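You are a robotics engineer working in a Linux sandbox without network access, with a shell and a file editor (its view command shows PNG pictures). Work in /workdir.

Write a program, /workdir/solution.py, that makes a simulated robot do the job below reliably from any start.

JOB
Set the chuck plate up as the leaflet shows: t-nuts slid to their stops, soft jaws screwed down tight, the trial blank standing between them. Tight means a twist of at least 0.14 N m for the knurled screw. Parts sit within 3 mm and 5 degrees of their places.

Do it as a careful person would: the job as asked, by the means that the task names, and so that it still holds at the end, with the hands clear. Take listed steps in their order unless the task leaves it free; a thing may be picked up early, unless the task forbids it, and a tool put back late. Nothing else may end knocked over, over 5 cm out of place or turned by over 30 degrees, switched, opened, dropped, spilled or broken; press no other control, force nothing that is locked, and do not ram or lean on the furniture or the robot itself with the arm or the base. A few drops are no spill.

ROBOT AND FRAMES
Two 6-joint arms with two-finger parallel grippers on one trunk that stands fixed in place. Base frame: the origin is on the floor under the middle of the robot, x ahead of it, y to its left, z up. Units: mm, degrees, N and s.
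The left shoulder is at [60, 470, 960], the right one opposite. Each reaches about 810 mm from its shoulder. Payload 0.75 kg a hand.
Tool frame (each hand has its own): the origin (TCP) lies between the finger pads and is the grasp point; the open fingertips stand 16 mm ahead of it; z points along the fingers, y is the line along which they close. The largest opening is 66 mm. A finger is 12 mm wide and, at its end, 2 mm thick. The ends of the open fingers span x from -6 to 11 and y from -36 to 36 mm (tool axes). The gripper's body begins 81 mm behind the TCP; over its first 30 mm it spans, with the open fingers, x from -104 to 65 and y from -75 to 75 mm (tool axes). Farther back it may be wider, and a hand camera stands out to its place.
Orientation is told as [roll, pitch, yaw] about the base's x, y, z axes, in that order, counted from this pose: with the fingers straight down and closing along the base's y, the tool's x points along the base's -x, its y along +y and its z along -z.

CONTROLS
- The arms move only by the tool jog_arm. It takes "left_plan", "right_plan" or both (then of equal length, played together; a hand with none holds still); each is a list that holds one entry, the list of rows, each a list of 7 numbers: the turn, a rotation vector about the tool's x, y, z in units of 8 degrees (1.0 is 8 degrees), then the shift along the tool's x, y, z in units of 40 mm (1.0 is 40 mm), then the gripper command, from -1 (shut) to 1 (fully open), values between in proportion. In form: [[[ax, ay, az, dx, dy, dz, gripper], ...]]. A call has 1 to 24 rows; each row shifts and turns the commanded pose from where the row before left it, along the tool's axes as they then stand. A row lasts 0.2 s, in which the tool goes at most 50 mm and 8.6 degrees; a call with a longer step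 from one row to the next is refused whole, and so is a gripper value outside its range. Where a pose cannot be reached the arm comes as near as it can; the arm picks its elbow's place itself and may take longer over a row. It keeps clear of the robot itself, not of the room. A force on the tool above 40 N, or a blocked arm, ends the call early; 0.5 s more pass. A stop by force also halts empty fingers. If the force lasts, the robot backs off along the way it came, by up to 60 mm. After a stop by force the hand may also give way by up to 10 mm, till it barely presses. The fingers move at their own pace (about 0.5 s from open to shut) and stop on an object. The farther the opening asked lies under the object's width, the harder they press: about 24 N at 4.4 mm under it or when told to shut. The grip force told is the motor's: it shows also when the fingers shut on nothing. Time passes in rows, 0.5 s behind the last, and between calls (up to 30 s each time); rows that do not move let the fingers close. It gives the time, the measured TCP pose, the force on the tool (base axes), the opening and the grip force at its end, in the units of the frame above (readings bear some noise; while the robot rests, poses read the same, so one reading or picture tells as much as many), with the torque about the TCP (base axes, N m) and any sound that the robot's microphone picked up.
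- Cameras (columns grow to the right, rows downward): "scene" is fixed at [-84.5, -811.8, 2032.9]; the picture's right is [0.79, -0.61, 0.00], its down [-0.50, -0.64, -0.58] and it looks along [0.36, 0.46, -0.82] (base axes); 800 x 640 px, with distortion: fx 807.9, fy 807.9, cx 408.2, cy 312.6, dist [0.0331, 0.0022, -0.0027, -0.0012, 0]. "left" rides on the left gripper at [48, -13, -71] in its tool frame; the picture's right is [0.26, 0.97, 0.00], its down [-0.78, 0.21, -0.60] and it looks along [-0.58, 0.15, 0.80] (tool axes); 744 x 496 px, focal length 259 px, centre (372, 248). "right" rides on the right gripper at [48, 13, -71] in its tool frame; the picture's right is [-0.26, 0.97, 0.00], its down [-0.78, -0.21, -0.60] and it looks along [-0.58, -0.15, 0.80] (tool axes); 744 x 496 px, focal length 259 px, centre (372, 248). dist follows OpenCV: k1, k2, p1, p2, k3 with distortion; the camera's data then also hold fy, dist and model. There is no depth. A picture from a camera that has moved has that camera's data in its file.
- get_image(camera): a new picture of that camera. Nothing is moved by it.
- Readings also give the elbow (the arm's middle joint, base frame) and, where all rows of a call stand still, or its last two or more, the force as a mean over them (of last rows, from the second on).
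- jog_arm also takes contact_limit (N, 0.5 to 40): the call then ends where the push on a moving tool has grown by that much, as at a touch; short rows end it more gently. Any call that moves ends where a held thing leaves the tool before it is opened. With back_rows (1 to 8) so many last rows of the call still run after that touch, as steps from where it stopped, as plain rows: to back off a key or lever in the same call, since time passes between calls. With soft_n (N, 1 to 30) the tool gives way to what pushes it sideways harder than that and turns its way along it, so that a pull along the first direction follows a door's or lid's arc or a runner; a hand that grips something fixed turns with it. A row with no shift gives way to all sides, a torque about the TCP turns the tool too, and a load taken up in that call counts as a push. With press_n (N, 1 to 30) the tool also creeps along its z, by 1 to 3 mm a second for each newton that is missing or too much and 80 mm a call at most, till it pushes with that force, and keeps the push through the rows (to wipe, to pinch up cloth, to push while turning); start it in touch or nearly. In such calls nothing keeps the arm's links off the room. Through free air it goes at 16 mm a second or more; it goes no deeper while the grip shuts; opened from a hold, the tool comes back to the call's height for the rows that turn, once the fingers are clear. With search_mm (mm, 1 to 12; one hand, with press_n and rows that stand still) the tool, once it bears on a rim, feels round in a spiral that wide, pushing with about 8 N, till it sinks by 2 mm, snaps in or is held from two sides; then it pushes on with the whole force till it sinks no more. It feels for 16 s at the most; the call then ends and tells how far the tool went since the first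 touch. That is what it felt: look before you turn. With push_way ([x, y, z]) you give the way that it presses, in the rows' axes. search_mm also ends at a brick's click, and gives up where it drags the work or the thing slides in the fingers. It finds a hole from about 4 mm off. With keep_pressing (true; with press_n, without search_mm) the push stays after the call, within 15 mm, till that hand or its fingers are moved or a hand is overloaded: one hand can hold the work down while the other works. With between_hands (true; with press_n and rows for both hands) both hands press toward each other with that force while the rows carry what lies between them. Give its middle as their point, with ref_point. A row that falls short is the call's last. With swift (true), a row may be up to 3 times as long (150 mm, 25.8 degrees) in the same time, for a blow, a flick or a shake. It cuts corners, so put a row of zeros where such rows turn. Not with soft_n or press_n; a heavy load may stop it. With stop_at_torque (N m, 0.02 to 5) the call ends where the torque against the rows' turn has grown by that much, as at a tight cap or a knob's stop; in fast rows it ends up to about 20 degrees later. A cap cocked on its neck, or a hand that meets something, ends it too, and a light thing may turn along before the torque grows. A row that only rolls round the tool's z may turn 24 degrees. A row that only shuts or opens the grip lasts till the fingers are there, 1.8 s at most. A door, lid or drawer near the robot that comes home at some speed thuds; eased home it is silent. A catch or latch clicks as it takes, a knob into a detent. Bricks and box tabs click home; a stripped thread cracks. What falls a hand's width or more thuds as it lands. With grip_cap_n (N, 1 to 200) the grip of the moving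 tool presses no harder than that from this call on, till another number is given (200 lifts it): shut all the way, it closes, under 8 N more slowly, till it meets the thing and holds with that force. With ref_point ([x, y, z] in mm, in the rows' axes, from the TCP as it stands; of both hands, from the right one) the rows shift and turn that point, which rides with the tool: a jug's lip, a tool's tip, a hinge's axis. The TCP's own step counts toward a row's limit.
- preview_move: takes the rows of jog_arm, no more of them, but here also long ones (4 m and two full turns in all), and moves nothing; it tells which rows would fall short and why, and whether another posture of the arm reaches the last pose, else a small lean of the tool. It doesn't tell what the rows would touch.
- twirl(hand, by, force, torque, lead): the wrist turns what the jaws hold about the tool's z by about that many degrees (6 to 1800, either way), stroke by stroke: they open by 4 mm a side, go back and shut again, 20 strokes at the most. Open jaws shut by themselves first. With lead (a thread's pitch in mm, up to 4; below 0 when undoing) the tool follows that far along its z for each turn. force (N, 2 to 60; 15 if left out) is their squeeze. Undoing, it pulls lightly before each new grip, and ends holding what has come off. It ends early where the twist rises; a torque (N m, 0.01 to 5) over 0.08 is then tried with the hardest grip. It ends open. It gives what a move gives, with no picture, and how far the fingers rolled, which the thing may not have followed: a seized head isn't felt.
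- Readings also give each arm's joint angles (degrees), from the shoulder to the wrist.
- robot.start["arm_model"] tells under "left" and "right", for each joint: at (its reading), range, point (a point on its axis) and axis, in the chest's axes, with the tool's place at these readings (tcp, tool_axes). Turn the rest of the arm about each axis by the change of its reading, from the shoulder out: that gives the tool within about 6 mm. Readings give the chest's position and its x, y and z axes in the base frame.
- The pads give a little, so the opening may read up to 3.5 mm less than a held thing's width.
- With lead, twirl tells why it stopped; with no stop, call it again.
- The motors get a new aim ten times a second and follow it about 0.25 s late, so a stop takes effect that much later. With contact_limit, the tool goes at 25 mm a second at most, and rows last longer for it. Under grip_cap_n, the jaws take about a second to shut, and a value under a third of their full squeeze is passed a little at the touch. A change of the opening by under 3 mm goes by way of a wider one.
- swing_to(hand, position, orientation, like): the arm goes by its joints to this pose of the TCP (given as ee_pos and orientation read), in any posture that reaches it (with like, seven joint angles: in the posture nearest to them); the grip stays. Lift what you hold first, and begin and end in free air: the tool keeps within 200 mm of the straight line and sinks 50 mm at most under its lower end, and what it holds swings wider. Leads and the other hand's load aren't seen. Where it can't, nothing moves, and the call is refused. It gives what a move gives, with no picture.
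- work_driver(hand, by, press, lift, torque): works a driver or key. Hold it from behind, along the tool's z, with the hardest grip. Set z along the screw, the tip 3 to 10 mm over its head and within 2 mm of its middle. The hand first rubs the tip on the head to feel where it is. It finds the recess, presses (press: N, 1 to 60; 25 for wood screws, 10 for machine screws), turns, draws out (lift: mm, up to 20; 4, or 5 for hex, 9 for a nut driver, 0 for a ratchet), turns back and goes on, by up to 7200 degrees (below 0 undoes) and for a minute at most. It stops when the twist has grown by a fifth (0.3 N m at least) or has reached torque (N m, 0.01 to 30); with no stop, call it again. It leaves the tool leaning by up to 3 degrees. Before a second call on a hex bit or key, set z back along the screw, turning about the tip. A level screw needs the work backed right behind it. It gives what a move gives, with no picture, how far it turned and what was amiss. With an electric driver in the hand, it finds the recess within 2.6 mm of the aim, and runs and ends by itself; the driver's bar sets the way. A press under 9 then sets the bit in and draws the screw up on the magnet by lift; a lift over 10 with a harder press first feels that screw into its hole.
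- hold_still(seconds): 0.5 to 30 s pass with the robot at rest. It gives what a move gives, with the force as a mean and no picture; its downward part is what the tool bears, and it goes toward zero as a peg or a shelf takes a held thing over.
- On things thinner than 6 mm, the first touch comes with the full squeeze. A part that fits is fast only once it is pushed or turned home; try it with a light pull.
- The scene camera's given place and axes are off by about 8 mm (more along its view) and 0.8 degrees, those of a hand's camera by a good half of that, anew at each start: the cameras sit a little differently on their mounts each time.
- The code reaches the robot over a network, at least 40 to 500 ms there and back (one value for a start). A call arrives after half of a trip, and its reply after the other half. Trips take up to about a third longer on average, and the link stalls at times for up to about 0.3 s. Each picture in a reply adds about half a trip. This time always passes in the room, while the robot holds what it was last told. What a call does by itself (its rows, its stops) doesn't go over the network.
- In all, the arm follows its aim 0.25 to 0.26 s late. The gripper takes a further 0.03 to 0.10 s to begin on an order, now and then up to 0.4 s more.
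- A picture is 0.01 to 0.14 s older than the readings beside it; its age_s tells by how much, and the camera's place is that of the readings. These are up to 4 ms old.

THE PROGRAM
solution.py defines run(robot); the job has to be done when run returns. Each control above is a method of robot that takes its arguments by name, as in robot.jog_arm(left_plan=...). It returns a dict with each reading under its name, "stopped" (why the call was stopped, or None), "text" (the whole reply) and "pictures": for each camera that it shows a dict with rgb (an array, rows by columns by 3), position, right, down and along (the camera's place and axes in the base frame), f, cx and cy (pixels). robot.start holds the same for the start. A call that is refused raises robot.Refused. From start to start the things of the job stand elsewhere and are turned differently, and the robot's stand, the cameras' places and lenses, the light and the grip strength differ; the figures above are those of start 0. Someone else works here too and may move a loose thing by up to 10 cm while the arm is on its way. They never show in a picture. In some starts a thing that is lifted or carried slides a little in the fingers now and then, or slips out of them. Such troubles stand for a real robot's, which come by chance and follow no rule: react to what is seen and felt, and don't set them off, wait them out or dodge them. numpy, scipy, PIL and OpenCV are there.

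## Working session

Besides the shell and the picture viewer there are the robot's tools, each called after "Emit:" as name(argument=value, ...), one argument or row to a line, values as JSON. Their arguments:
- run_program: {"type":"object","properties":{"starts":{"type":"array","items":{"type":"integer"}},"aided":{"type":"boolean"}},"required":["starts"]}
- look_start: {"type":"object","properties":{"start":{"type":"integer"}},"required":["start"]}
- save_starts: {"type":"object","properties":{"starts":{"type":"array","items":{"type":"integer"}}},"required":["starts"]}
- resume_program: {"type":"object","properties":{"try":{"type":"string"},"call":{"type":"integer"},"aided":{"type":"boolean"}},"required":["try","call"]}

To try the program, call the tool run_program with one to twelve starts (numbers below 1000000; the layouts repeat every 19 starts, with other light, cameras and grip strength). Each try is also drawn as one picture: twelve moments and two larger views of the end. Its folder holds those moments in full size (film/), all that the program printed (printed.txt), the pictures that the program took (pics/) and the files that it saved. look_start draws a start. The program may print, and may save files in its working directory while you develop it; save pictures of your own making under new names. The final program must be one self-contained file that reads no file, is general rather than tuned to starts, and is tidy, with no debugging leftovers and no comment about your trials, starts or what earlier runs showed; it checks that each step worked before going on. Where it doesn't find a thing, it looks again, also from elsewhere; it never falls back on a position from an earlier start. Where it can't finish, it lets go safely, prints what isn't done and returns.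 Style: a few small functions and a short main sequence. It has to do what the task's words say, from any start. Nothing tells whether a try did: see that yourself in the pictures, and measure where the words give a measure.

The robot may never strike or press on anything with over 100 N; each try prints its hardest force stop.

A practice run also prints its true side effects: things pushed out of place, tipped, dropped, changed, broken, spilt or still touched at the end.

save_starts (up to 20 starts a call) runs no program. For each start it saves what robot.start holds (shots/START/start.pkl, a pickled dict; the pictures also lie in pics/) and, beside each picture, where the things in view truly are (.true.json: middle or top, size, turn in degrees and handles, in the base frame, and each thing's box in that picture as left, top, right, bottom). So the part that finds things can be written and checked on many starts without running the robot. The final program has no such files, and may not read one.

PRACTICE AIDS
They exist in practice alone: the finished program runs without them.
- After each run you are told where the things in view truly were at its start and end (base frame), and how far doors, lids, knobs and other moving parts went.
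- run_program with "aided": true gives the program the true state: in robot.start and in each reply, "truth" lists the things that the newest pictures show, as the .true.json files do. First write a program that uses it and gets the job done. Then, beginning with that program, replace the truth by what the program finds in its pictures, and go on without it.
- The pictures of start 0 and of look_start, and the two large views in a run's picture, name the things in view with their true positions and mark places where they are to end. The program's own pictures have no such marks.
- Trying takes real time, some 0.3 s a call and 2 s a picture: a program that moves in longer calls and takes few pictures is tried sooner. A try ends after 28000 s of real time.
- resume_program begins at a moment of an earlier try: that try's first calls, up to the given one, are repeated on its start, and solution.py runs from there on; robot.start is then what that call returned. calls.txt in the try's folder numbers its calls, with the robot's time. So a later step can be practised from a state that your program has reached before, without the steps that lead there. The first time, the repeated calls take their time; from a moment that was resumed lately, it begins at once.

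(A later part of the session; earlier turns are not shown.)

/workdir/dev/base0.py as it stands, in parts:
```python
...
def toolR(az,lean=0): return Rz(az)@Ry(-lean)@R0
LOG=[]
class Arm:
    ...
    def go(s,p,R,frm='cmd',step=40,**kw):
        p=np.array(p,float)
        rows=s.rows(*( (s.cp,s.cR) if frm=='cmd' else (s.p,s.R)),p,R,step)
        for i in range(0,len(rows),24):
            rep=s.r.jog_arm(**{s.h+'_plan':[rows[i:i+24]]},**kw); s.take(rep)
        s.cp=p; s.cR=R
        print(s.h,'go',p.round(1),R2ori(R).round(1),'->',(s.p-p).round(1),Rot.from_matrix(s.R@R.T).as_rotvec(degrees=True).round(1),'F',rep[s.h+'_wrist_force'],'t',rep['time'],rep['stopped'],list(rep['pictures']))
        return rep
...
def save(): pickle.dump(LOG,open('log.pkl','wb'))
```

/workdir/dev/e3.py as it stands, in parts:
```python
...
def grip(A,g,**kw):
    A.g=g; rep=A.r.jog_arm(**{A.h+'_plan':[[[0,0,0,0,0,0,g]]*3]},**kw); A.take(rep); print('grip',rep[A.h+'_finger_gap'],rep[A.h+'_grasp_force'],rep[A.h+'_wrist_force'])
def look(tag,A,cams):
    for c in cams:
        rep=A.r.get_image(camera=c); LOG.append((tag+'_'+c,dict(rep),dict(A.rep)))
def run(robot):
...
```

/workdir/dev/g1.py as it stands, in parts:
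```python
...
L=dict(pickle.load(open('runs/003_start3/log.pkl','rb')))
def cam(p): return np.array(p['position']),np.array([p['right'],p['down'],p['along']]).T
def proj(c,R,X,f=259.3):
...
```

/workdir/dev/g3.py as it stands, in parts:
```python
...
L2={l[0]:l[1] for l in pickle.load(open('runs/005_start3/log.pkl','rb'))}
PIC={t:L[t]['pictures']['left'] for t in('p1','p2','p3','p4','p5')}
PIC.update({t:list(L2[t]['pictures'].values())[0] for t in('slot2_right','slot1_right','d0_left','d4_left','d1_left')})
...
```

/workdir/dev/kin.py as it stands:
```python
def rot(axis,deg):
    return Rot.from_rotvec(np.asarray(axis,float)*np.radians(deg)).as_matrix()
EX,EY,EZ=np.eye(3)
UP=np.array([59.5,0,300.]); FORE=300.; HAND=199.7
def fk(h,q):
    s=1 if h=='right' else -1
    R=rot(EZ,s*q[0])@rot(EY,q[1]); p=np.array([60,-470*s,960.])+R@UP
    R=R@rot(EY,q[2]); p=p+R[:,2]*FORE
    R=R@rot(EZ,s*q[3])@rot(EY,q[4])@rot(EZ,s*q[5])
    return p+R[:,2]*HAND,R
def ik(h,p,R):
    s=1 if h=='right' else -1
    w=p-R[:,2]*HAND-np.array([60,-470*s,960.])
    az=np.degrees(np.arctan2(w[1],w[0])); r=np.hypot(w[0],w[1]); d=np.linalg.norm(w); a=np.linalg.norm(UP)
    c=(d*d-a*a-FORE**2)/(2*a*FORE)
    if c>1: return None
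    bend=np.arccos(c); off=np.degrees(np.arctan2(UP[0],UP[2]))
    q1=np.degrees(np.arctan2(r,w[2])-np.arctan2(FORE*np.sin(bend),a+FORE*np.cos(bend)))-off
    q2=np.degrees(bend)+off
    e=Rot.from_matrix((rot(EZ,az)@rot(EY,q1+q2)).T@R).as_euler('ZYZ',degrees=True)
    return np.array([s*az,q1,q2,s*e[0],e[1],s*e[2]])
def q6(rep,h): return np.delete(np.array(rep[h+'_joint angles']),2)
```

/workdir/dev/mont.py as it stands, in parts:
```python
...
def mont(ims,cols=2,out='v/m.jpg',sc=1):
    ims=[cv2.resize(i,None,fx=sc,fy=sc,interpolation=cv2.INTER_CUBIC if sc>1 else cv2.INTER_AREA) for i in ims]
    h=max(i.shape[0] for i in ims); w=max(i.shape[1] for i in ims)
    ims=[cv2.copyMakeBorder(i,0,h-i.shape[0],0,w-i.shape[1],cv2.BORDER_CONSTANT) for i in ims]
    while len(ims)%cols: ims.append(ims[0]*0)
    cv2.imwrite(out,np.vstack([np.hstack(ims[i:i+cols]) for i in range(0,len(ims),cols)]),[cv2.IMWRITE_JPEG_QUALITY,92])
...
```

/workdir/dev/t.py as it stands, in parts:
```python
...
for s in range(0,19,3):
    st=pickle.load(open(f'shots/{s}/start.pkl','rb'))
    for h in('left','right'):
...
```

Emit:
run_program(
  starts=[3],
  aided=true,
)

```text
start 3: the program ran to its end; ended at 22 s after 28 calls; force stops 0; side effects: none; picture: runs/006_start3/film.png
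truly, at the start (base frame, mm): bare chuck plate middle [447.0, 160.0, 761.0], turned -17.0 degrees; t-nut middle [341.0, 447.0, 754.0], turned -48.0 degrees; soft jaw middle [395.0, -26.0, 757.0], turned 157.0 degrees; t-nut middle [346.0, 385.0, 754.0], turned -30.0 degrees; soft jaw middle [401.0, -152.0, 757.0], turned -154.0 degrees; t-nut middle [406.0, 391.0, 754.0], turned -9.0 degrees; soft jaw middle [337.0, -276.0, 757.0], turned 145.0 degrees; trial blank middle [506.0, -34.0, 777.0], turned 77.0 degrees; knurled screw middle [491.0, 450.0, 765.0], turned -90.0 degrees; knurled screw middle [491.0, 400.0, 765.0], turned -90.0 degrees; knurled screw middle [492.0, 350.0, 765.0], turned -90.0 degrees; screw holder middle [491.0, 400.0, 751.0], turned -90.0 degrees; leaflet middle [753.0, 219.0, 873.0], turned -76.0 degrees
truly, at the end (base frame, mm): bare chuck plate middle [409.0, 156.0, 761.0], turned 3.0 degrees; t-nut middle [341.0, 447.0, 754.0], turned -48.0 degrees; soft jaw middle [395.0, -26.0, 757.0], turned 157.0 degrees; t-nut middle [346.0, 385.0, 754.0], turned -30.0 degrees; soft jaw middle [401.0, -152.0, 757.0], turned -154.0 degrees; t-nut middle [406.0, 391.0, 754.0], turned -9.0 degrees; soft jaw middle [337.0, -276.0, 757.0], turned 145.0 degrees; trial blank middle [506.0, -34.0, 777.0], turned 77.0 degrees; knurled screw middle [491.0, 450.0, 765.0], turned -90.0 degrees; knurled screw middle [491.0, 400.0, 765.0], turned -90.0 degrees; knurled screw middle [492.0, 350.0, 765.0], turned -90.0 degrees; screw holder middle [491.0, 400.0, 751.0], turned -90.0 degrees; leaflet middle [753.0, 219.0, 873.0], turned -76.0 degrees
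] [-0.2 -0.3 -0. ] F [0.8, 0.1, -0.5] t 2.6 None []
left go [464.9 242.3 810.7] [  0.   0. -30.] -> [ 3.7 -1.2  4.3] [-0.2 -0.3 -0. ] F [1.9, 0.1, 1.3] t 3.3 None []
left go [467.9 241.1 790. ] [  0.   0. -30.] -> [ 2.2 -0.7  5.1] [-0.2 -0.3 -0. ] F [-0.3, 0.0, 0.6] t 4.1 None []
left go [466.1 241.6 785.9] [  0.   0. -30.] -> [ 4.1 -1.2  5.2] [-0.2 -0.4 -0. ] F [0.4, -0.1, 0.7] t 4.9 None []
left go [464.2 242.1 785. ] [  0.   0. -30.] -> [ 4.  -0.7  3.6] [-0.2 -0.3 -0. ] F [1.6, -0.6, 0.7] t 5.6 None []
left go [456.4 240.3 785. ] [  0.   0. -30.] -> [7.2 1.9 0.2] [-0.1 -0.3  0.3] F [4.8, -0.7, 4.7] t 6.6 None []
left go [448.6 238.5 785. ] [  0.   0. -30.] -> [14.7  3.9  0.6] [-0.7 -1.2  1.2] F [14.1, -5.8, -1.7] t 7.6 None []
left go [440.8 236.7 785. ] [  0.   0. -30.] -> [21.4  7.1  1.9] [-0.9 -2.   1.7] F [21.2, -5.7, -6.0] t 8.5 None []
[([447.0, 160.0, 761.0], -17.0)]
left go [433.  234.9 785. ] [  0.   0. -30.] -> [26.5 10.2  3.8] [-1.1 -2.6  2.2] F [22.0, -5.1, -5.0] t 9.6 None []
left go [425.2 233.2 785. ] [  0.   0. -30.] -> [31.3 13.3  5. ] [-1.2 -3.   2.7] F [26.7, -6.2, -5.1] t 10.6 None []
left go [417.4 231.4 785. ] [  0.   0. -30.] -> [34.7 15.9  5.9] [-1.1 -3.1  3. ] F [26.8, -4.5, -5.1] t 11.6 None []
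[([443.0, 161.0, 761.0], -15.0)]
left go [409.6 229.6 785. ] [  0.   0. -30.] -> [35.7 18.6  6.5] [-1.1 -3.1  3.1] F [24.2, -2.6, -3.3] t 12.7 None []
left go [401.8 227.8 785. ] [  0.   0. -30.] -> [33.7 20.3  6.6] [-0.6 -2.6  2.9] F [20.6, 1.1, 1.5] t 13.6 None []
left go [394. 226. 785.] [  0.   0. -30.] -> [39.4 22.2  7.1] [-1.1 -3.3  3.6] F [26.3, -0.8, -1.3] t 14.6 None []
[([433.0, 162.0, 761.0], -9.0)]
left go [386.2 224.2 785. ] [  0.   0. -30.] -> [33.  21.   6.8] [-0.5 -2.6  2.8] F [17.3, 3.6, 5.1] t 15.7 None []
left go [378.4 222.4 785. ] [  0.   0. -30.] -> [40.5 22.9  7.1] [-0.9 -3.2  3.8] F [24.8, 0.6, -0.9] t 16.6 None []
left go [370.6 220.6 785. ] [  0.   0. -30.] -> [31.5 20.3  7.1] [-0.4 -2.3  2.7] F [13.9, 5.2, 6.1] t 17.6 None []
[([415.0, 157.0, 761.0], 0.0)]
left go [362.8 218.8 785. ] [  0.   0. -30.] -> [39.  22.2  7.3] [-0.8 -2.9  3.6] F [22.5, 2.6, 1.2] t 18.7 None []
left go [355. 217. 785.] [  0.   0. -30.] -> [35.7 21.6  7.4] [-0.5 -2.6  3.2] F [15.7, 7.6, 5.8] t 19.7 None []
left go [405.3 242.  792.4] [  0.   0. -30.] -> [0.3 2.5 1.2] [ 0.1 -0.   0. ] F [-2.0, 2.0, -0.1] t 20.6 None []
left go [405.3 242.  912.4] [  0.   0. -30.] -> [ -0.1   2.8 -10. ] [ 0.8  1.  -0. ] F [0.2, -1.2, -1.8] t 21.8 None []
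```

```bash
cd /workdir; cut -c1-200 runs/006_start3/printed.txt | head -16
```

```text
left go [467.9 241.1 880. ] [  0.   0. -30.] -> [-3.1  2.6  0.9] [0.1 0.3 0.3] F [-1.8, 0.8, 0.4] t 1.6 None []
left go [467.9 241.1 815. ] [  0.   0. -30.] -> [ 3.7 -1.6  5.4] [-0.2 -0.3 -0. ] F [0.8, 0.1, -0.5] t 2.6 None []
left go [464.9 242.3 810.7] [  0.   0. -30.] -> [ 3.7 -1.2  4.3] [-0.2 -0.3 -0. ] F [1.9, 0.1, 1.3] t 3.3 None []
left go [467.9 241.1 790. ] [  0.   0. -30.] -> [ 2.2 -0.7  5.1] [-0.2 -0.3 -0. ] F [-0.3, 0.0, 0.6] t 4.1 None []
left go [466.1 241.6 785.9] [  0.   0. -30.] -> [ 4.1 -1.2  5.2] [-0.2 -0.4 -0. ] F [0.4, -0.1, 0.7] t 4.9 None []
left go [464.2 242.1 785. ] [  0.   0. -30.] -> [ 4.  -0.7  3.6] [-0.2 -0.3 -0. ] F [1.6, -0.6, 0.7] t 5.6 None []
left go [456.4 240.3 785. ] [  0.   0. -30.] -> [7.2 1.9 0.2] [-0.1 -0.3  0.3] F [4.8, -0.7, 4.7] t 6.6 None []
left go [448.6 238.5 785. ] [  0.   0. -30.] -> [14.7  3.9  0.6] [-0.7 -1.2  1.2] F [14.1, -5.8, -1.7] t 7.6 None []
left go [440.8 236.7 785. ] [  0.   0. -30.] -> [21.4  7.1  1.9] [-0.9 -2.   1.7] F [21.2, -5.7, -6.0] t 8.5 None []
[([447.0, 160.0, 761.0], -17.0)]
left go [433.  234.9 785. ] [  0.   0. -30.] -> [26.5 10.2  3.8] [-1.1 -2.6  2.2] F [22.0, -5.1, -5.0] t 9.6 None []
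left go [425.2 233.2 785. ] [  0.   0. -30.] -> [31.3 13.3  5. ] [-1.2 -3.   2.7] F [26.7, -6.2, -5.1] t 10.6 None []
left go [417.4 231.4 785. ] [  0.   0. -30.] -> [34.7 15.9  5.9] [-1.1 -3.1  3. ] F [26.8, -4.5, -5.1] t 11.6 None []
[([443.0, 161.0, 761.0], -15.0)]
left go [409.6 229.6 785. ] [  0.   0. -30.] -> [35.7 18.6  6.5] [-1.1 -3.1  3.1] F [24.2, -2.6, -3.3] t 12.7 None []
left go [401.8 227.8 785. ] [  0.   0. -30.] -> [33.7 20.3  6.6] [-0.6 -2.6  2.9] F [20.6, 1.1, 1.5] t 13.6 None []
```

```bash
cd /workdir; cat > dev/top.py <<'EOF'
import pickle,cv2,numpy as np,sys,json
sys.path.insert(0,'dev'); from mont import mont
ims=[]
for s in range(19):
    p=pickle.load(open(f'shots/{s}/start.pkl','rb'))['pictures']['scene']
    k=.38; xs=np.arange(900,150,-1/k); ys=np.arange(700,-500,-1/k)
    Y,X=np.meshgrid(ys,xs); P=np.stack([X,Y,X*0+740],-1)
    R=np.array([p['right'],p['down'],p['along']]); Q=(P-p['position'])@R.T
    uv=cv2.projectPoints(Q.reshape(-1,3),np.zeros(3),np.zeros(3),np.array([[p['f'],0,p['cx']],[0,p['fy'],p['cy']],[0,0,1]]),np.array(p['dist'],float))[0].reshape(*X.shape,2).astype(np.float32)
    im=cv2.remap(p['rgb'][...,::-1],uv[...,0],uv[...,1],cv2.INTER_LINEAR).copy()
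    px=lambda x,y:(int((700-y)*k),int((900-x)*k))
    for y in(470,-470):
        for r in (520,595): cv2.circle(im,px(60,y),int(r*k),(0,255,255) if r==520 else (0,0,255),1)
    for x in (300,400): cv2.line(im,px(x,700),px(x,660),(255,255,255))
    cv2.putText(im,str(s),(5,20),0,.7,(255,255,255),2); ims.append(im)
mont(ims,4)
EOF
python3 dev/top.py
```

```text
(no output)
```

View /workdir/v/m.jpg

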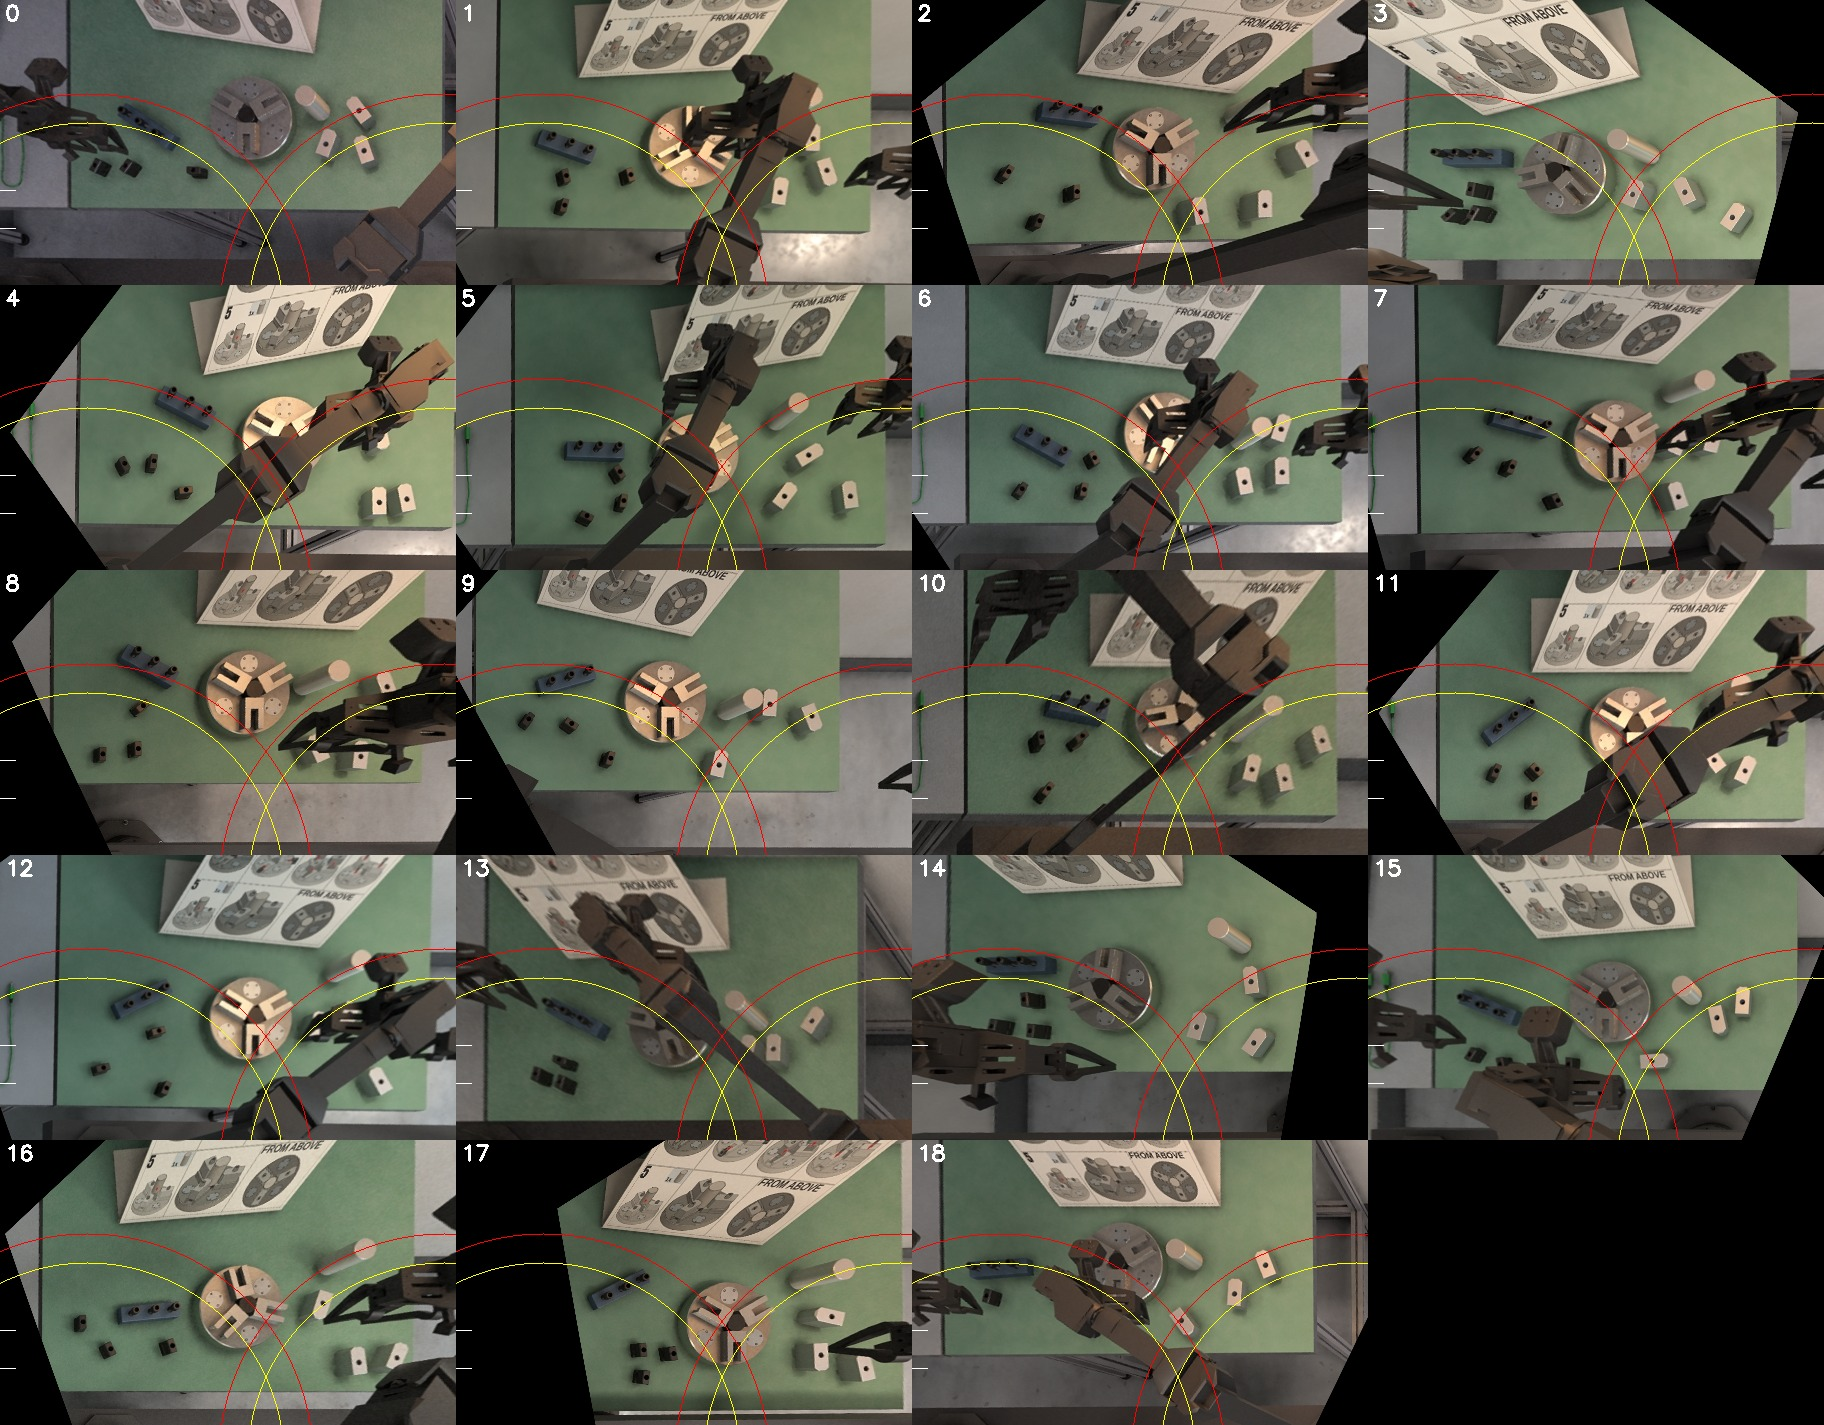

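View /workdir/runs/006_start3/film.png

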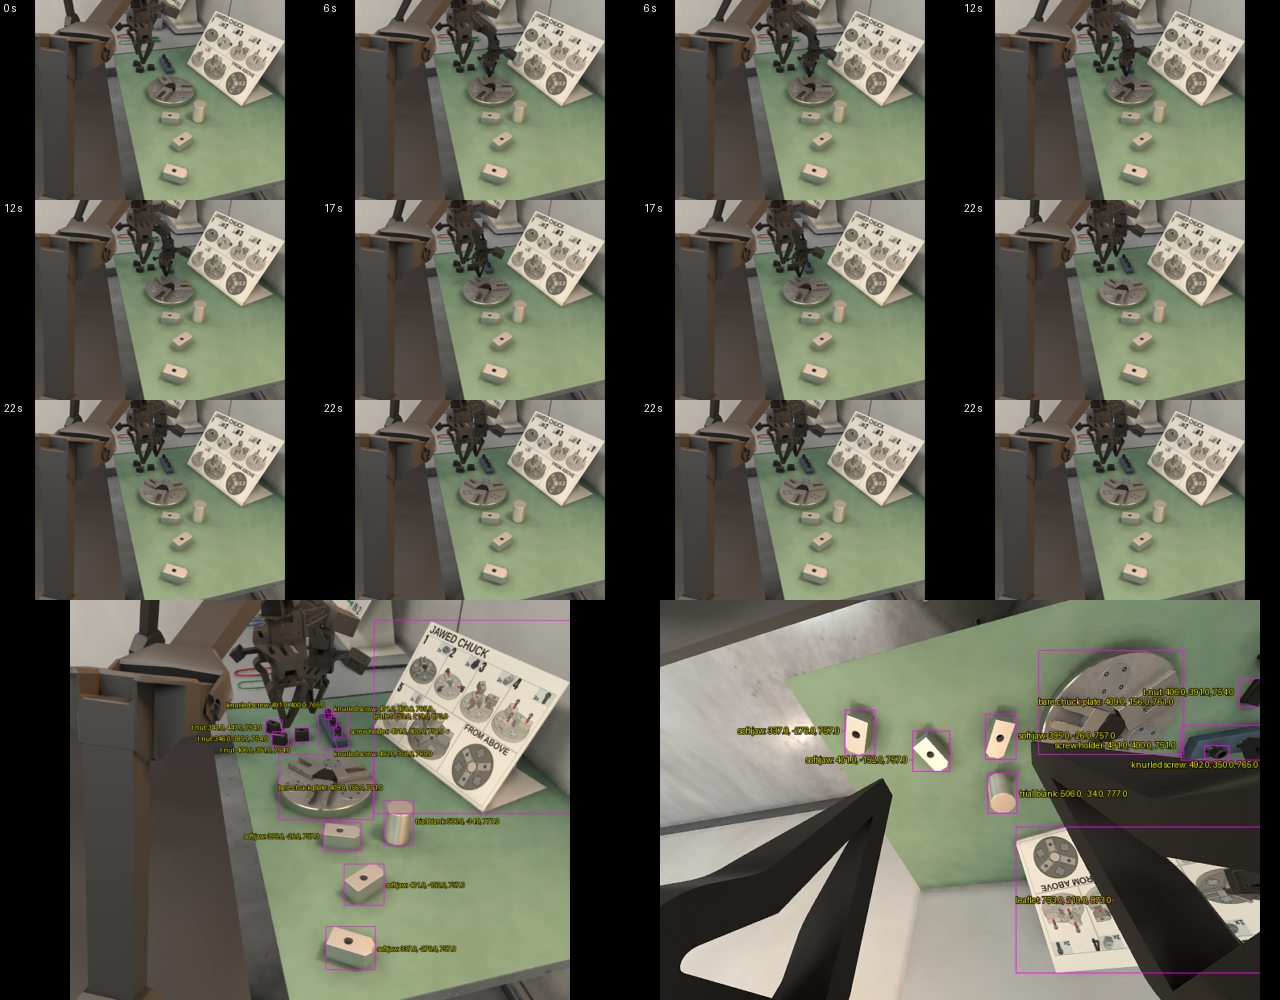

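```bash
cd /workdir; cat > dev/f1.py <<'EOF'
exec(open('dev/base0.py').read()); exec(open('dev/kin.py').read())
np.set_printoptions(suppress=True,linewidth=200,precision=2)
for run in('004_start3','004_start8'):
    D=pickle.load(open(f'runs/{run}/fric.pkl','rb'))
    for b in range(4):
        B=D[45*b:45*b+45]; qc=np.array([d[1] for d in B]); qm=np.array([d[2] for d in B]); e=(qc-qm)[1:]; dm=np.diff(qm,axis=0)
        print(run,B[0][0],qm.mean(0))
        for nm,m in(('+',dm>.35),('-',dm<-.35)):
            print('  ',nm,np.array([e[m[:,j],j].mean() for j in range(6)]),np.array([e[m[:,j],j].std() for j in range(6)]))
    P=np.array([np.r_[fk(d[0],d[2])[0]-d[7]] for d in D]); print('fk-pos',P.mean(0),P.std(0))
EOF
python3 dev/f1.py
python3 - <<'EOF'
import pickle,sys,cv2,numpy as np
sys.path.insert(0,'/workdir/dev'); from mont import mont
ims=[]
for s in range(0,12):
    st=pickle.load(open(f'/workdir/shots/{s}/start.pkl','rb'))
    ims.append(np.vstack([st['pictures'][h]['rgb'][130:290,220:530,::-1] for h in('left','right')]))
mont(ims,6,'/workdir/v/m.jpg')
EOF
```

```text
004_start3 left [ 28.63  22.24 101.    -2.24  59.97   5.88]
   + [ 0.08 -0.18  0.1   0.22  0.12  0.16] [0.05 0.1  0.09 0.14 0.24 0.25]
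   - [-0.14 -1.73 -0.75 -0.17 -0.2  -0.13] [0.09 0.13 0.22 0.17 0.1  0.23]
004_start3 left [41.2  53.78 35.07 -5.6  86.41 -1.87]
   + [ 0.25 -0.26 -0.45  0.17  0.26  0.23] [0.36 0.42 0.48 0.13 0.38 0.15]
   - [-0.02 -2.18 -0.75 -0.17 -0.12 -0.13] [0.13 0.2  0.66 0.27 0.21 0.17]
004_start3 left [ 13.58  -6.3  130.58  -5.81  55.43  16.88]
   + [ 0.14 -0.1   0.17  0.16  0.11  0.16] [0.03 0.07 0.1  0.19 0.13 0.21]
   - [-0.18 -1.22 -0.81 -0.2  -0.3   0.01] [0.17 0.07 0.14 0.17 0.22 0.18]
004_start3 right [29.35 17.84 96.96 -3.77 61.29  7.91]
   + [ 0.15 -0.22 -0.1   0.26  0.23  0.34] [0.1  0.09 0.16 0.17 0.11 0.09]
   - [-0.05 -1.73 -0.91 -0.2  -0.29 -0.1 ] [0.08 0.07 0.09 0.17 0.23 0.07]
fk-pos [-0.13 -0.02  0.06] [0.24 0.24 0.29]
004_start8 left [ 28.52  22.19 100.98  -2.19  59.95   5.71]
   + [ 0.17 -0.22  0.05  0.19  0.09  0.31] [0.06 0.11 0.2  0.13 0.16 0.18]
   - [-0.04 -1.8  -0.58 -0.21 -0.27  0.07] [0.07 0.07 0.16 0.09 0.23 0.15]
004_start8 left [41.26 53.81 34.99 -5.65 86.45 -1.89]
   + [ 0.15 -0.27 -0.68  0.21  0.12  0.29] [0.26 0.34 0.43 0.12 0.26 0.14]
   - [-0.03 -2.05 -0.56 -0.17 -0.04 -0.11] [0.09 0.17 0.61 0.29 0.25 0.21]
004_start8 left [ 13.58  -6.28 130.52  -5.8   55.45  16.91]
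   + [ 0.04 -0.13  0.17  0.03  0.05  0.19] [0.08 0.09 0.16 0.14 0.22 0.18]
   - [-0.14 -1.22 -0.64 -0.21 -0.36  0.05] [0.13 0.1  0.2  0.15 0.19 0.34]
004_start8 right [29.43 17.77 96.96 -3.8  61.36  7.92]
   + [ 0.12 -0.22 -0.02  0.09  0.08  0.19] [0.16 0.16 0.18 0.1  0.16 0.24]
   - [-0.15 -1.63 -0.91 -0.2  -0.29 -0.08] [0.11 0.13 0.26 0.13 0.18 0.1 ]
fk-pos [-0.15  0.03  0.07] [0.23 0.27 0.28]
```

View /workdir/v/m.jpg

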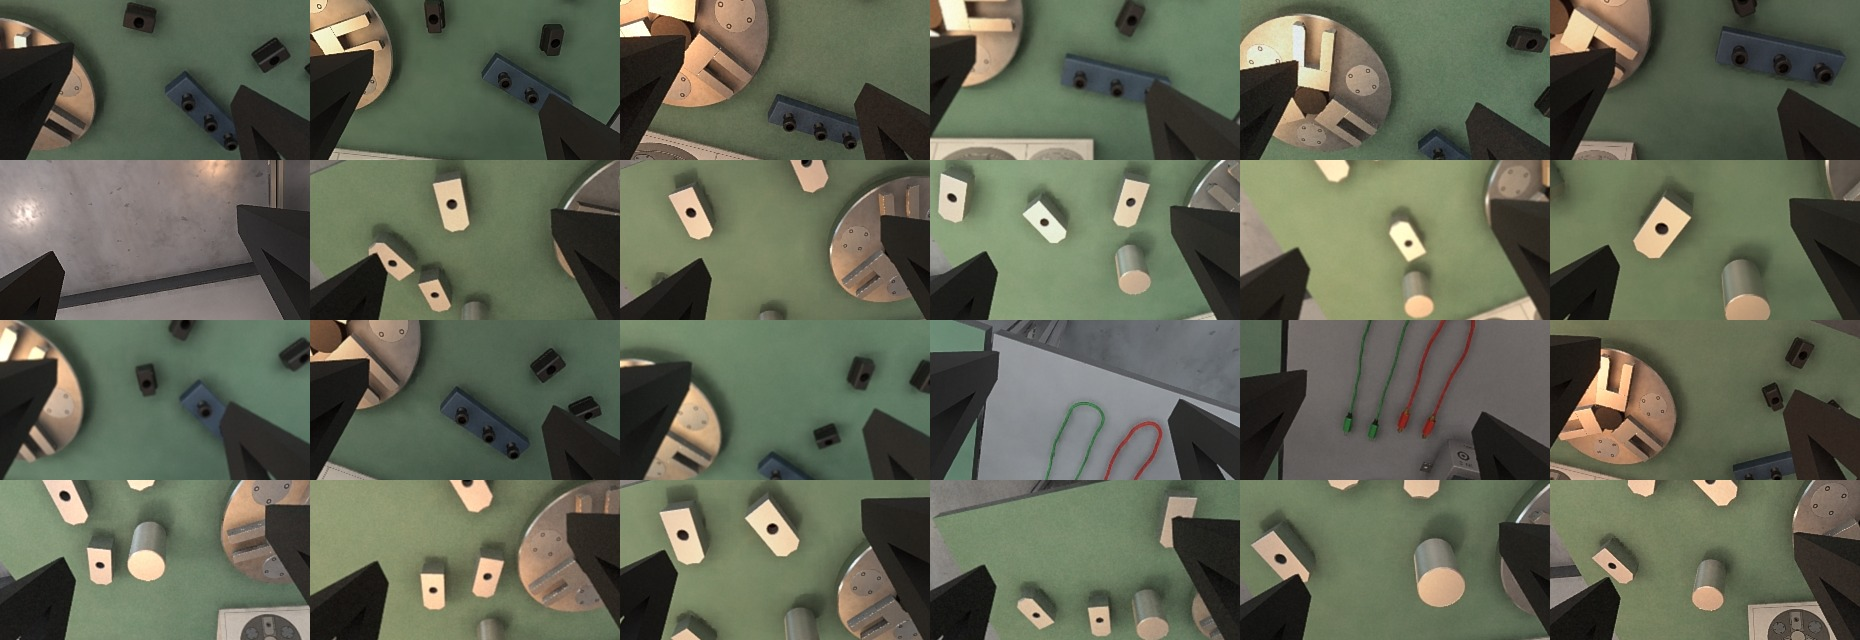

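```bash
cd /workdir; python3 - <<'EOF'
s=open('dev/e3.py').read().split('def run')[0].replace("LOG.append((tag+'_'+c,dict(rep),dict(A.rep)))","LOG.append((tag+'_'+c,dict(rep),dict(A.rep),A.cp.copy(),A.cR.copy()))")
s+='''
import builtins
def run(robot):
    global print
    print=lambda *a:None
    rng=np.random.default_rng(1)
    T={}
    for t in robot.start['truth']: T.setdefault(t['name'],[]).append(t)
    LOG.append(('truth',T))
    C=np.array(T['bare chuck plate'][0]['centre']); C[2]=0
    arms={h:Arm(robot,h) for h in('left','right')}
    for h,s in(('right',-1),('left',1)):
        A=arms[h]; A.go([330,s*400,1000],toolR(0))
    for h,s,n in(('left',1,22),('right',-1,8)):
        A=arms[h]; sh=np.array([60,470*s,0]); d=C-sh; az0=np.degrees(np.arctan2(d[1],d[0]))
        A.go([400,s*330,900],toolR(0)); look('open',A,[h])
        for g in(0,-1):
            grip(A,g); look('g%d'%g,A,[h])
        grip(A,1)
        for t in T['t-nut' if h=='left' else 'soft jaw'][:2]+T['knurled screw' if h=='left' else 'trial blank'][:1]:
            P=np.array(t['centre']); 
            for le in range(0,40,5):
                R=toolR(np.degrees(np.arctan2(*(P-sh)[1::-1])),le)
                if np.linalg.norm(P+[0,0,40]-R[:,2]*200-sh-[0,0,960])<585: break
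            A.go(P+[0,0,130],R); look('hi '+t['name'],A,[h]); A.go(P+[0,0,t['size'][2]/2+35],R); look('lo '+t['name'],A,[h]); A.go(P+[0,0,130],R)
        poses=[]
        while len(poses)<n:
            az=az0+rng.uniform(-150,150)*(1 if h=='left' else .4); le=rng.uniform(-25,25)
            R=toolR(az,le); p=C+[rng.uniform(-70,70),rng.uniform(-70,70),rng.uniform(850,910)]
            p=p-R[:,2]*[1,1,0]*60
            q=ik(h,p,R)
            if q is None or q[2]<42 or abs(q[5])>165: continue
            poses.append((az,p,R))
        poses.sort(key=lambda a:a[0])
        A.go(C+[-100,s*100,950],toolR((az0+poses[0][0])/2))
        for az,p,R in poses:
            A.go(p,R); look('plate',A,[h])
        A.go(C+[-100,s*100,950],toolR((az0+poses[-1][0])/2))
        A.go([330,s*400,1000],toolR(0))
    save()
'''
open('dev/e5.py','w').write(s)
EOF
cat dev/base0.py dev/kin.py dev/e5.py > solution.py
```

```text
(no output)
```

Emit:
run_program(
  starts=[2,5,7,17],
  aided=true,
)

```text
start 2: the program ran to its end; ended at 116 s after 112 calls; force stops 0; side effects: none; picture: runs/007_start2/film.png
truly, at the start (base frame, mm): bare chuck plate middle [458.0, 85.0, 761.0], turned 180.0 degrees; t-nut middle [405.0, 462.0, 754.0], turned -32.0 degrees; soft jaw middle [297.0, -22.0, 757.0], turned -170.0 degrees; t-nut middle [279.0, 383.0, 754.0], turned 157.0 degrees; soft jaw middle [311.0, -187.0, 757.0], turned -179.0 degrees; t-nut middle [351.0, 287.0, 754.0], turned 0.0 degrees; soft jaw middle [437.0, -292.0, 757.0], turned -149.0 degrees; trial blank middle [553.0, -153.0, 777.0], turned -156.0 degrees; knurled screw middle [564.0, 345.0, 765.0], turned -98.0 degrees; knurled screw middle [557.0, 295.0, 765.0], turned -98.0 degrees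; knurled screw middle [550.0, 246.0, 765.0], turned -98.0 degrees; screw holder middle [557.0, 295.0, 751.0], turned -98.0 degrees; leaflet middle [734.0, 41.0, 873.0], turned -98.0 degrees
truly, at the end (base frame, mm): bare chuck plate middle [458.0, 85.0, 761.0], turned 180.0 degrees; t-nut middle [405.0, 462.0, 754.0], turned -32.0 degrees; soft jaw middle [297.0, -22.0, 757.0], turned -170.0 degrees; t-nut middle [279.0, 383.0, 754.0], turned 157.0 degrees; soft jaw middle [311.0, -187.0, 757.0], turned -179.0 degrees; t-nut middle [351.0, 287.0, 754.0], turned 0.0 degrees; soft jaw middle [437.0, -292.0, 757.0], turned -149.0 degrees; trial blank middle [553.0, -153.0, 777.0], turned -156.0 degrees; knurled screw middle [564.0, 345.0, 765.0], turned -98.0 degrees; knurled screw middle [557.0, 295.0, 765.0], turned -98.0 degrees; knurled screw middle [550.0, 246.0, 765.0], turned -98.0 degrees; screw holder middle [557.0, 295.0, 751.0], turned -98.0 degrees; green sensor lead middle [383.0, 755.0, 743.0]

start 5: the program ran to its end; ended at 110 s after 112 calls; force stops 0; side effects: none; picture: runs/007_start5/film.png
truly, at the start (base frame, mm): bare chuck plate middle [453.0, 91.0, 761.0], turned -59.0 degrees; t-nut middle [407.0, 292.0, 754.0], turned 31.0 degrees; soft jaw middle [344.0, -128.0, 757.0], turned 143.0 degrees; t-nut middle [293.0, 377.0, 754.0], turned 65.0 degrees; soft jaw middle [448.0, -191.0, 757.0], turned 121.0 degrees; t-nut middle [332.0, 282.0, 754.0], turned -10.0 degrees; soft jaw middle [345.0, -292.0, 757.0], turned -173.0 degrees; trial blank middle [554.0, -128.0, 777.0], turned -97.0 degrees; knurled screw middle [469.0, 401.0, 765.0], turned -92.0 degrees; knurled screw middle [468.0, 352.0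, 765.0], turned -92.0 degrees; knurled screw middle [466.0, 302.0, 765.0], turned -92.0 degrees; screw holder middle [468.0, 352.0, 751.0], turned -92.0 degrees; leaflet middle [783.0, -22.0, 873.0], turned -81.0 degrees
truly, at the end (base frame, mm): bare chuck plate middle [453.0, 91.0, 761.0], turned -59.0 degrees; t-nut middle [407.0, 292.0, 754.0], turned 31.0 degrees; soft jaw middle [344.0, -128.0, 757.0], turned 143.0 degrees; t-nut middle [293.0, 377.0, 754.0], turned 65.0 degrees; soft jaw middle [448.0, -191.0, 757.0], turned 121.0 degrees; t-nut middle [332.0, 282.0, 754.0], turned -10.0 degrees; soft jaw middle [345.0, -292.0, 757.0], turned -173.0 degrees; trial blank middle [554.0, -128.0, 777.0], turned -97.0 degrees; knurled screw middle [469.0, 401.0, 765.0], turned -92.0 degrees; knurled screw middle [468.0, 352.0, 765.0], turned -92.0 degrees; knurled screw middle [466.0, 302.0, 765.0], turned -92.0 degrees; screw holder middle [468.0, 352.0, 751.0], turned -92.0 degrees; green sensor lead middle [383.0, 705.0, 743.0]; green plug middle [521.0, 681.0, 746.0], turned -90.0 degrees

start 7: the program ran to its end; ended at 131 s after 112 calls; force stops 0; side effects: none; picture: runs/007_start7/film.png
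truly, at the start (base frame, mm): bare chuck plate middle [455.0, 70.0, 761.0], turned 180.0 degrees; t-nut middle [394.0, 337.0, 754.0], turned -23.0 degrees; soft jaw middle [314.0, -79.0, 757.0], turned -162.0 degrees; t-nut middle [430.0, 426.0, 754.0], turned 141.0 degrees; soft jaw middle [452.0, -85.0, 757.0], turned 156.0 degrees; t-nut middle [306.0, 221.0, 754.0], turned 27.0 degrees; soft jaw middle [457.0, -172.0, 757.0], turned 165.0 degrees; trial blank middle [586.0, -102.0, 777.0], turned 118.0 degrees; knurled screw middle [523.0, 353.0, 765.0], turned -105.0 degrees; knurled screw middle [510.0, 305.0, 765.0], turned -105.0 degrees; knurled screw middle [496.0, 256.0, 765.0], turned -105.0 degrees; screw holder middle [510.0, 305.0, 751.0], turned -105.0 degrees
truly, at the end (base frame, mm): bare chuck plate middle [455.0, 70.0, 761.0], turned 180.0 degrees; t-nut middle [394.0, 337.0, 754.0], turned -23.0 degrees; soft jaw middle [314.0, -79.0, 757.0], turned -162.0 degrees; t-nut middle [430.0, 426.0, 754.0], turned 141.0 degrees; soft jaw middle [452.0, -85.0, 757.0], turned 156.0 degrees; t-nut middle [306.0, 221.0, 754.0], turned 27.0 degrees; soft jaw middle [457.0, -172.0, 757.0], turned 165.0 degrees; trial blank middle [586.0, -102.0, 777.0], turned 118.0 degrees; knurled screw middle [523.0, 353.0, 765.0], turned -105.0 degrees; knurled screw middle [510.0, 305.0, 765.0], turned -105.0 degrees; knurled screw middle [496.0, 256.0, 765.0], turned -105.0 degrees; screw holder middle [510.0, 305.0, 751.0], turned -105.0 degrees; green sensor lead middle [383.0, 705.0, 743.0]; green plug middle [521.0, 681.0, 746.0], turned -90.0 degrees

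start 17: the program ran to its end; ended at 97 s after 112 calls; force stops 0; side effects: none; picture: runs/007_start17/film.png
truly, at the start (base frame, mm): bare chuck plate middle [405.0, 20.0, 761.0], turned 180.0 degrees; t-nut middle [341.0, 238.0, 754.0], turned 5.0 degrees; soft jaw middle [421.0, -222.0, 757.0], turned -103.0 degrees; t-nut middle [331.0, 162.0, 754.0], turned 10.0 degrees; soft jaw middle [318.0, -199.0, 757.0], turned 2.0 degrees; t-nut middle [271.0, 231.0, 754.0], turned -8.0 degrees; soft jaw middle [294.0, -309.0, 757.0], turned -167.0 degrees; trial blank middle [523.0, -192.0, 777.0], turned 105.0 degrees; knurled screw middle [475.0, 334.0, 765.0], turned -64.0 degrees; knurled screw middle [498.0, 289.0, 765.0], turned -64.0 degrees; knurled screw middle [520.0, 245.0, 765.0], turned -64.0 degrees; screw holder middle [498.0, 289.0, 751.0], turned -64.0 degrees; leaflet middle [735.0, 106.0, 873.0], turned -97.0 degrees
truly, at the end (base frame, mm): bare chuck plate middle [405.0, 20.0, 761.0], turned 180.0 degrees; t-nut middle [341.0, 238.0, 754.0], turned 5.0 degrees; soft jaw middle [371.0, -281.0, 757.0], turned -107.0 degrees; t-nut middle [331.0, 162.0, 754.0], turned 10.0 degrees; soft jaw middle [318.0, -199.0, 757.0], turned 2.0 degrees; t-nut middle [271.0, 231.0, 754.0], turned -8.0 degrees; soft jaw middle [294.0, -309.0, 757.0], turned -167.0 degrees; trial blank middle [523.0, -192.0, 777.0], turned 105.0 degrees; knurled screw middle [475.0, 334.0, 765.0], turned -64.0 degrees; knurled screw middle [498.0, 289.0, 765.0], turned -64.0 degrees; knurled screw middle [520.0, 245.0, 765.0], turned -64.0 degrees; screw holder middle [498.0, 289.0, 751.0], turned -64.0 degrees
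```

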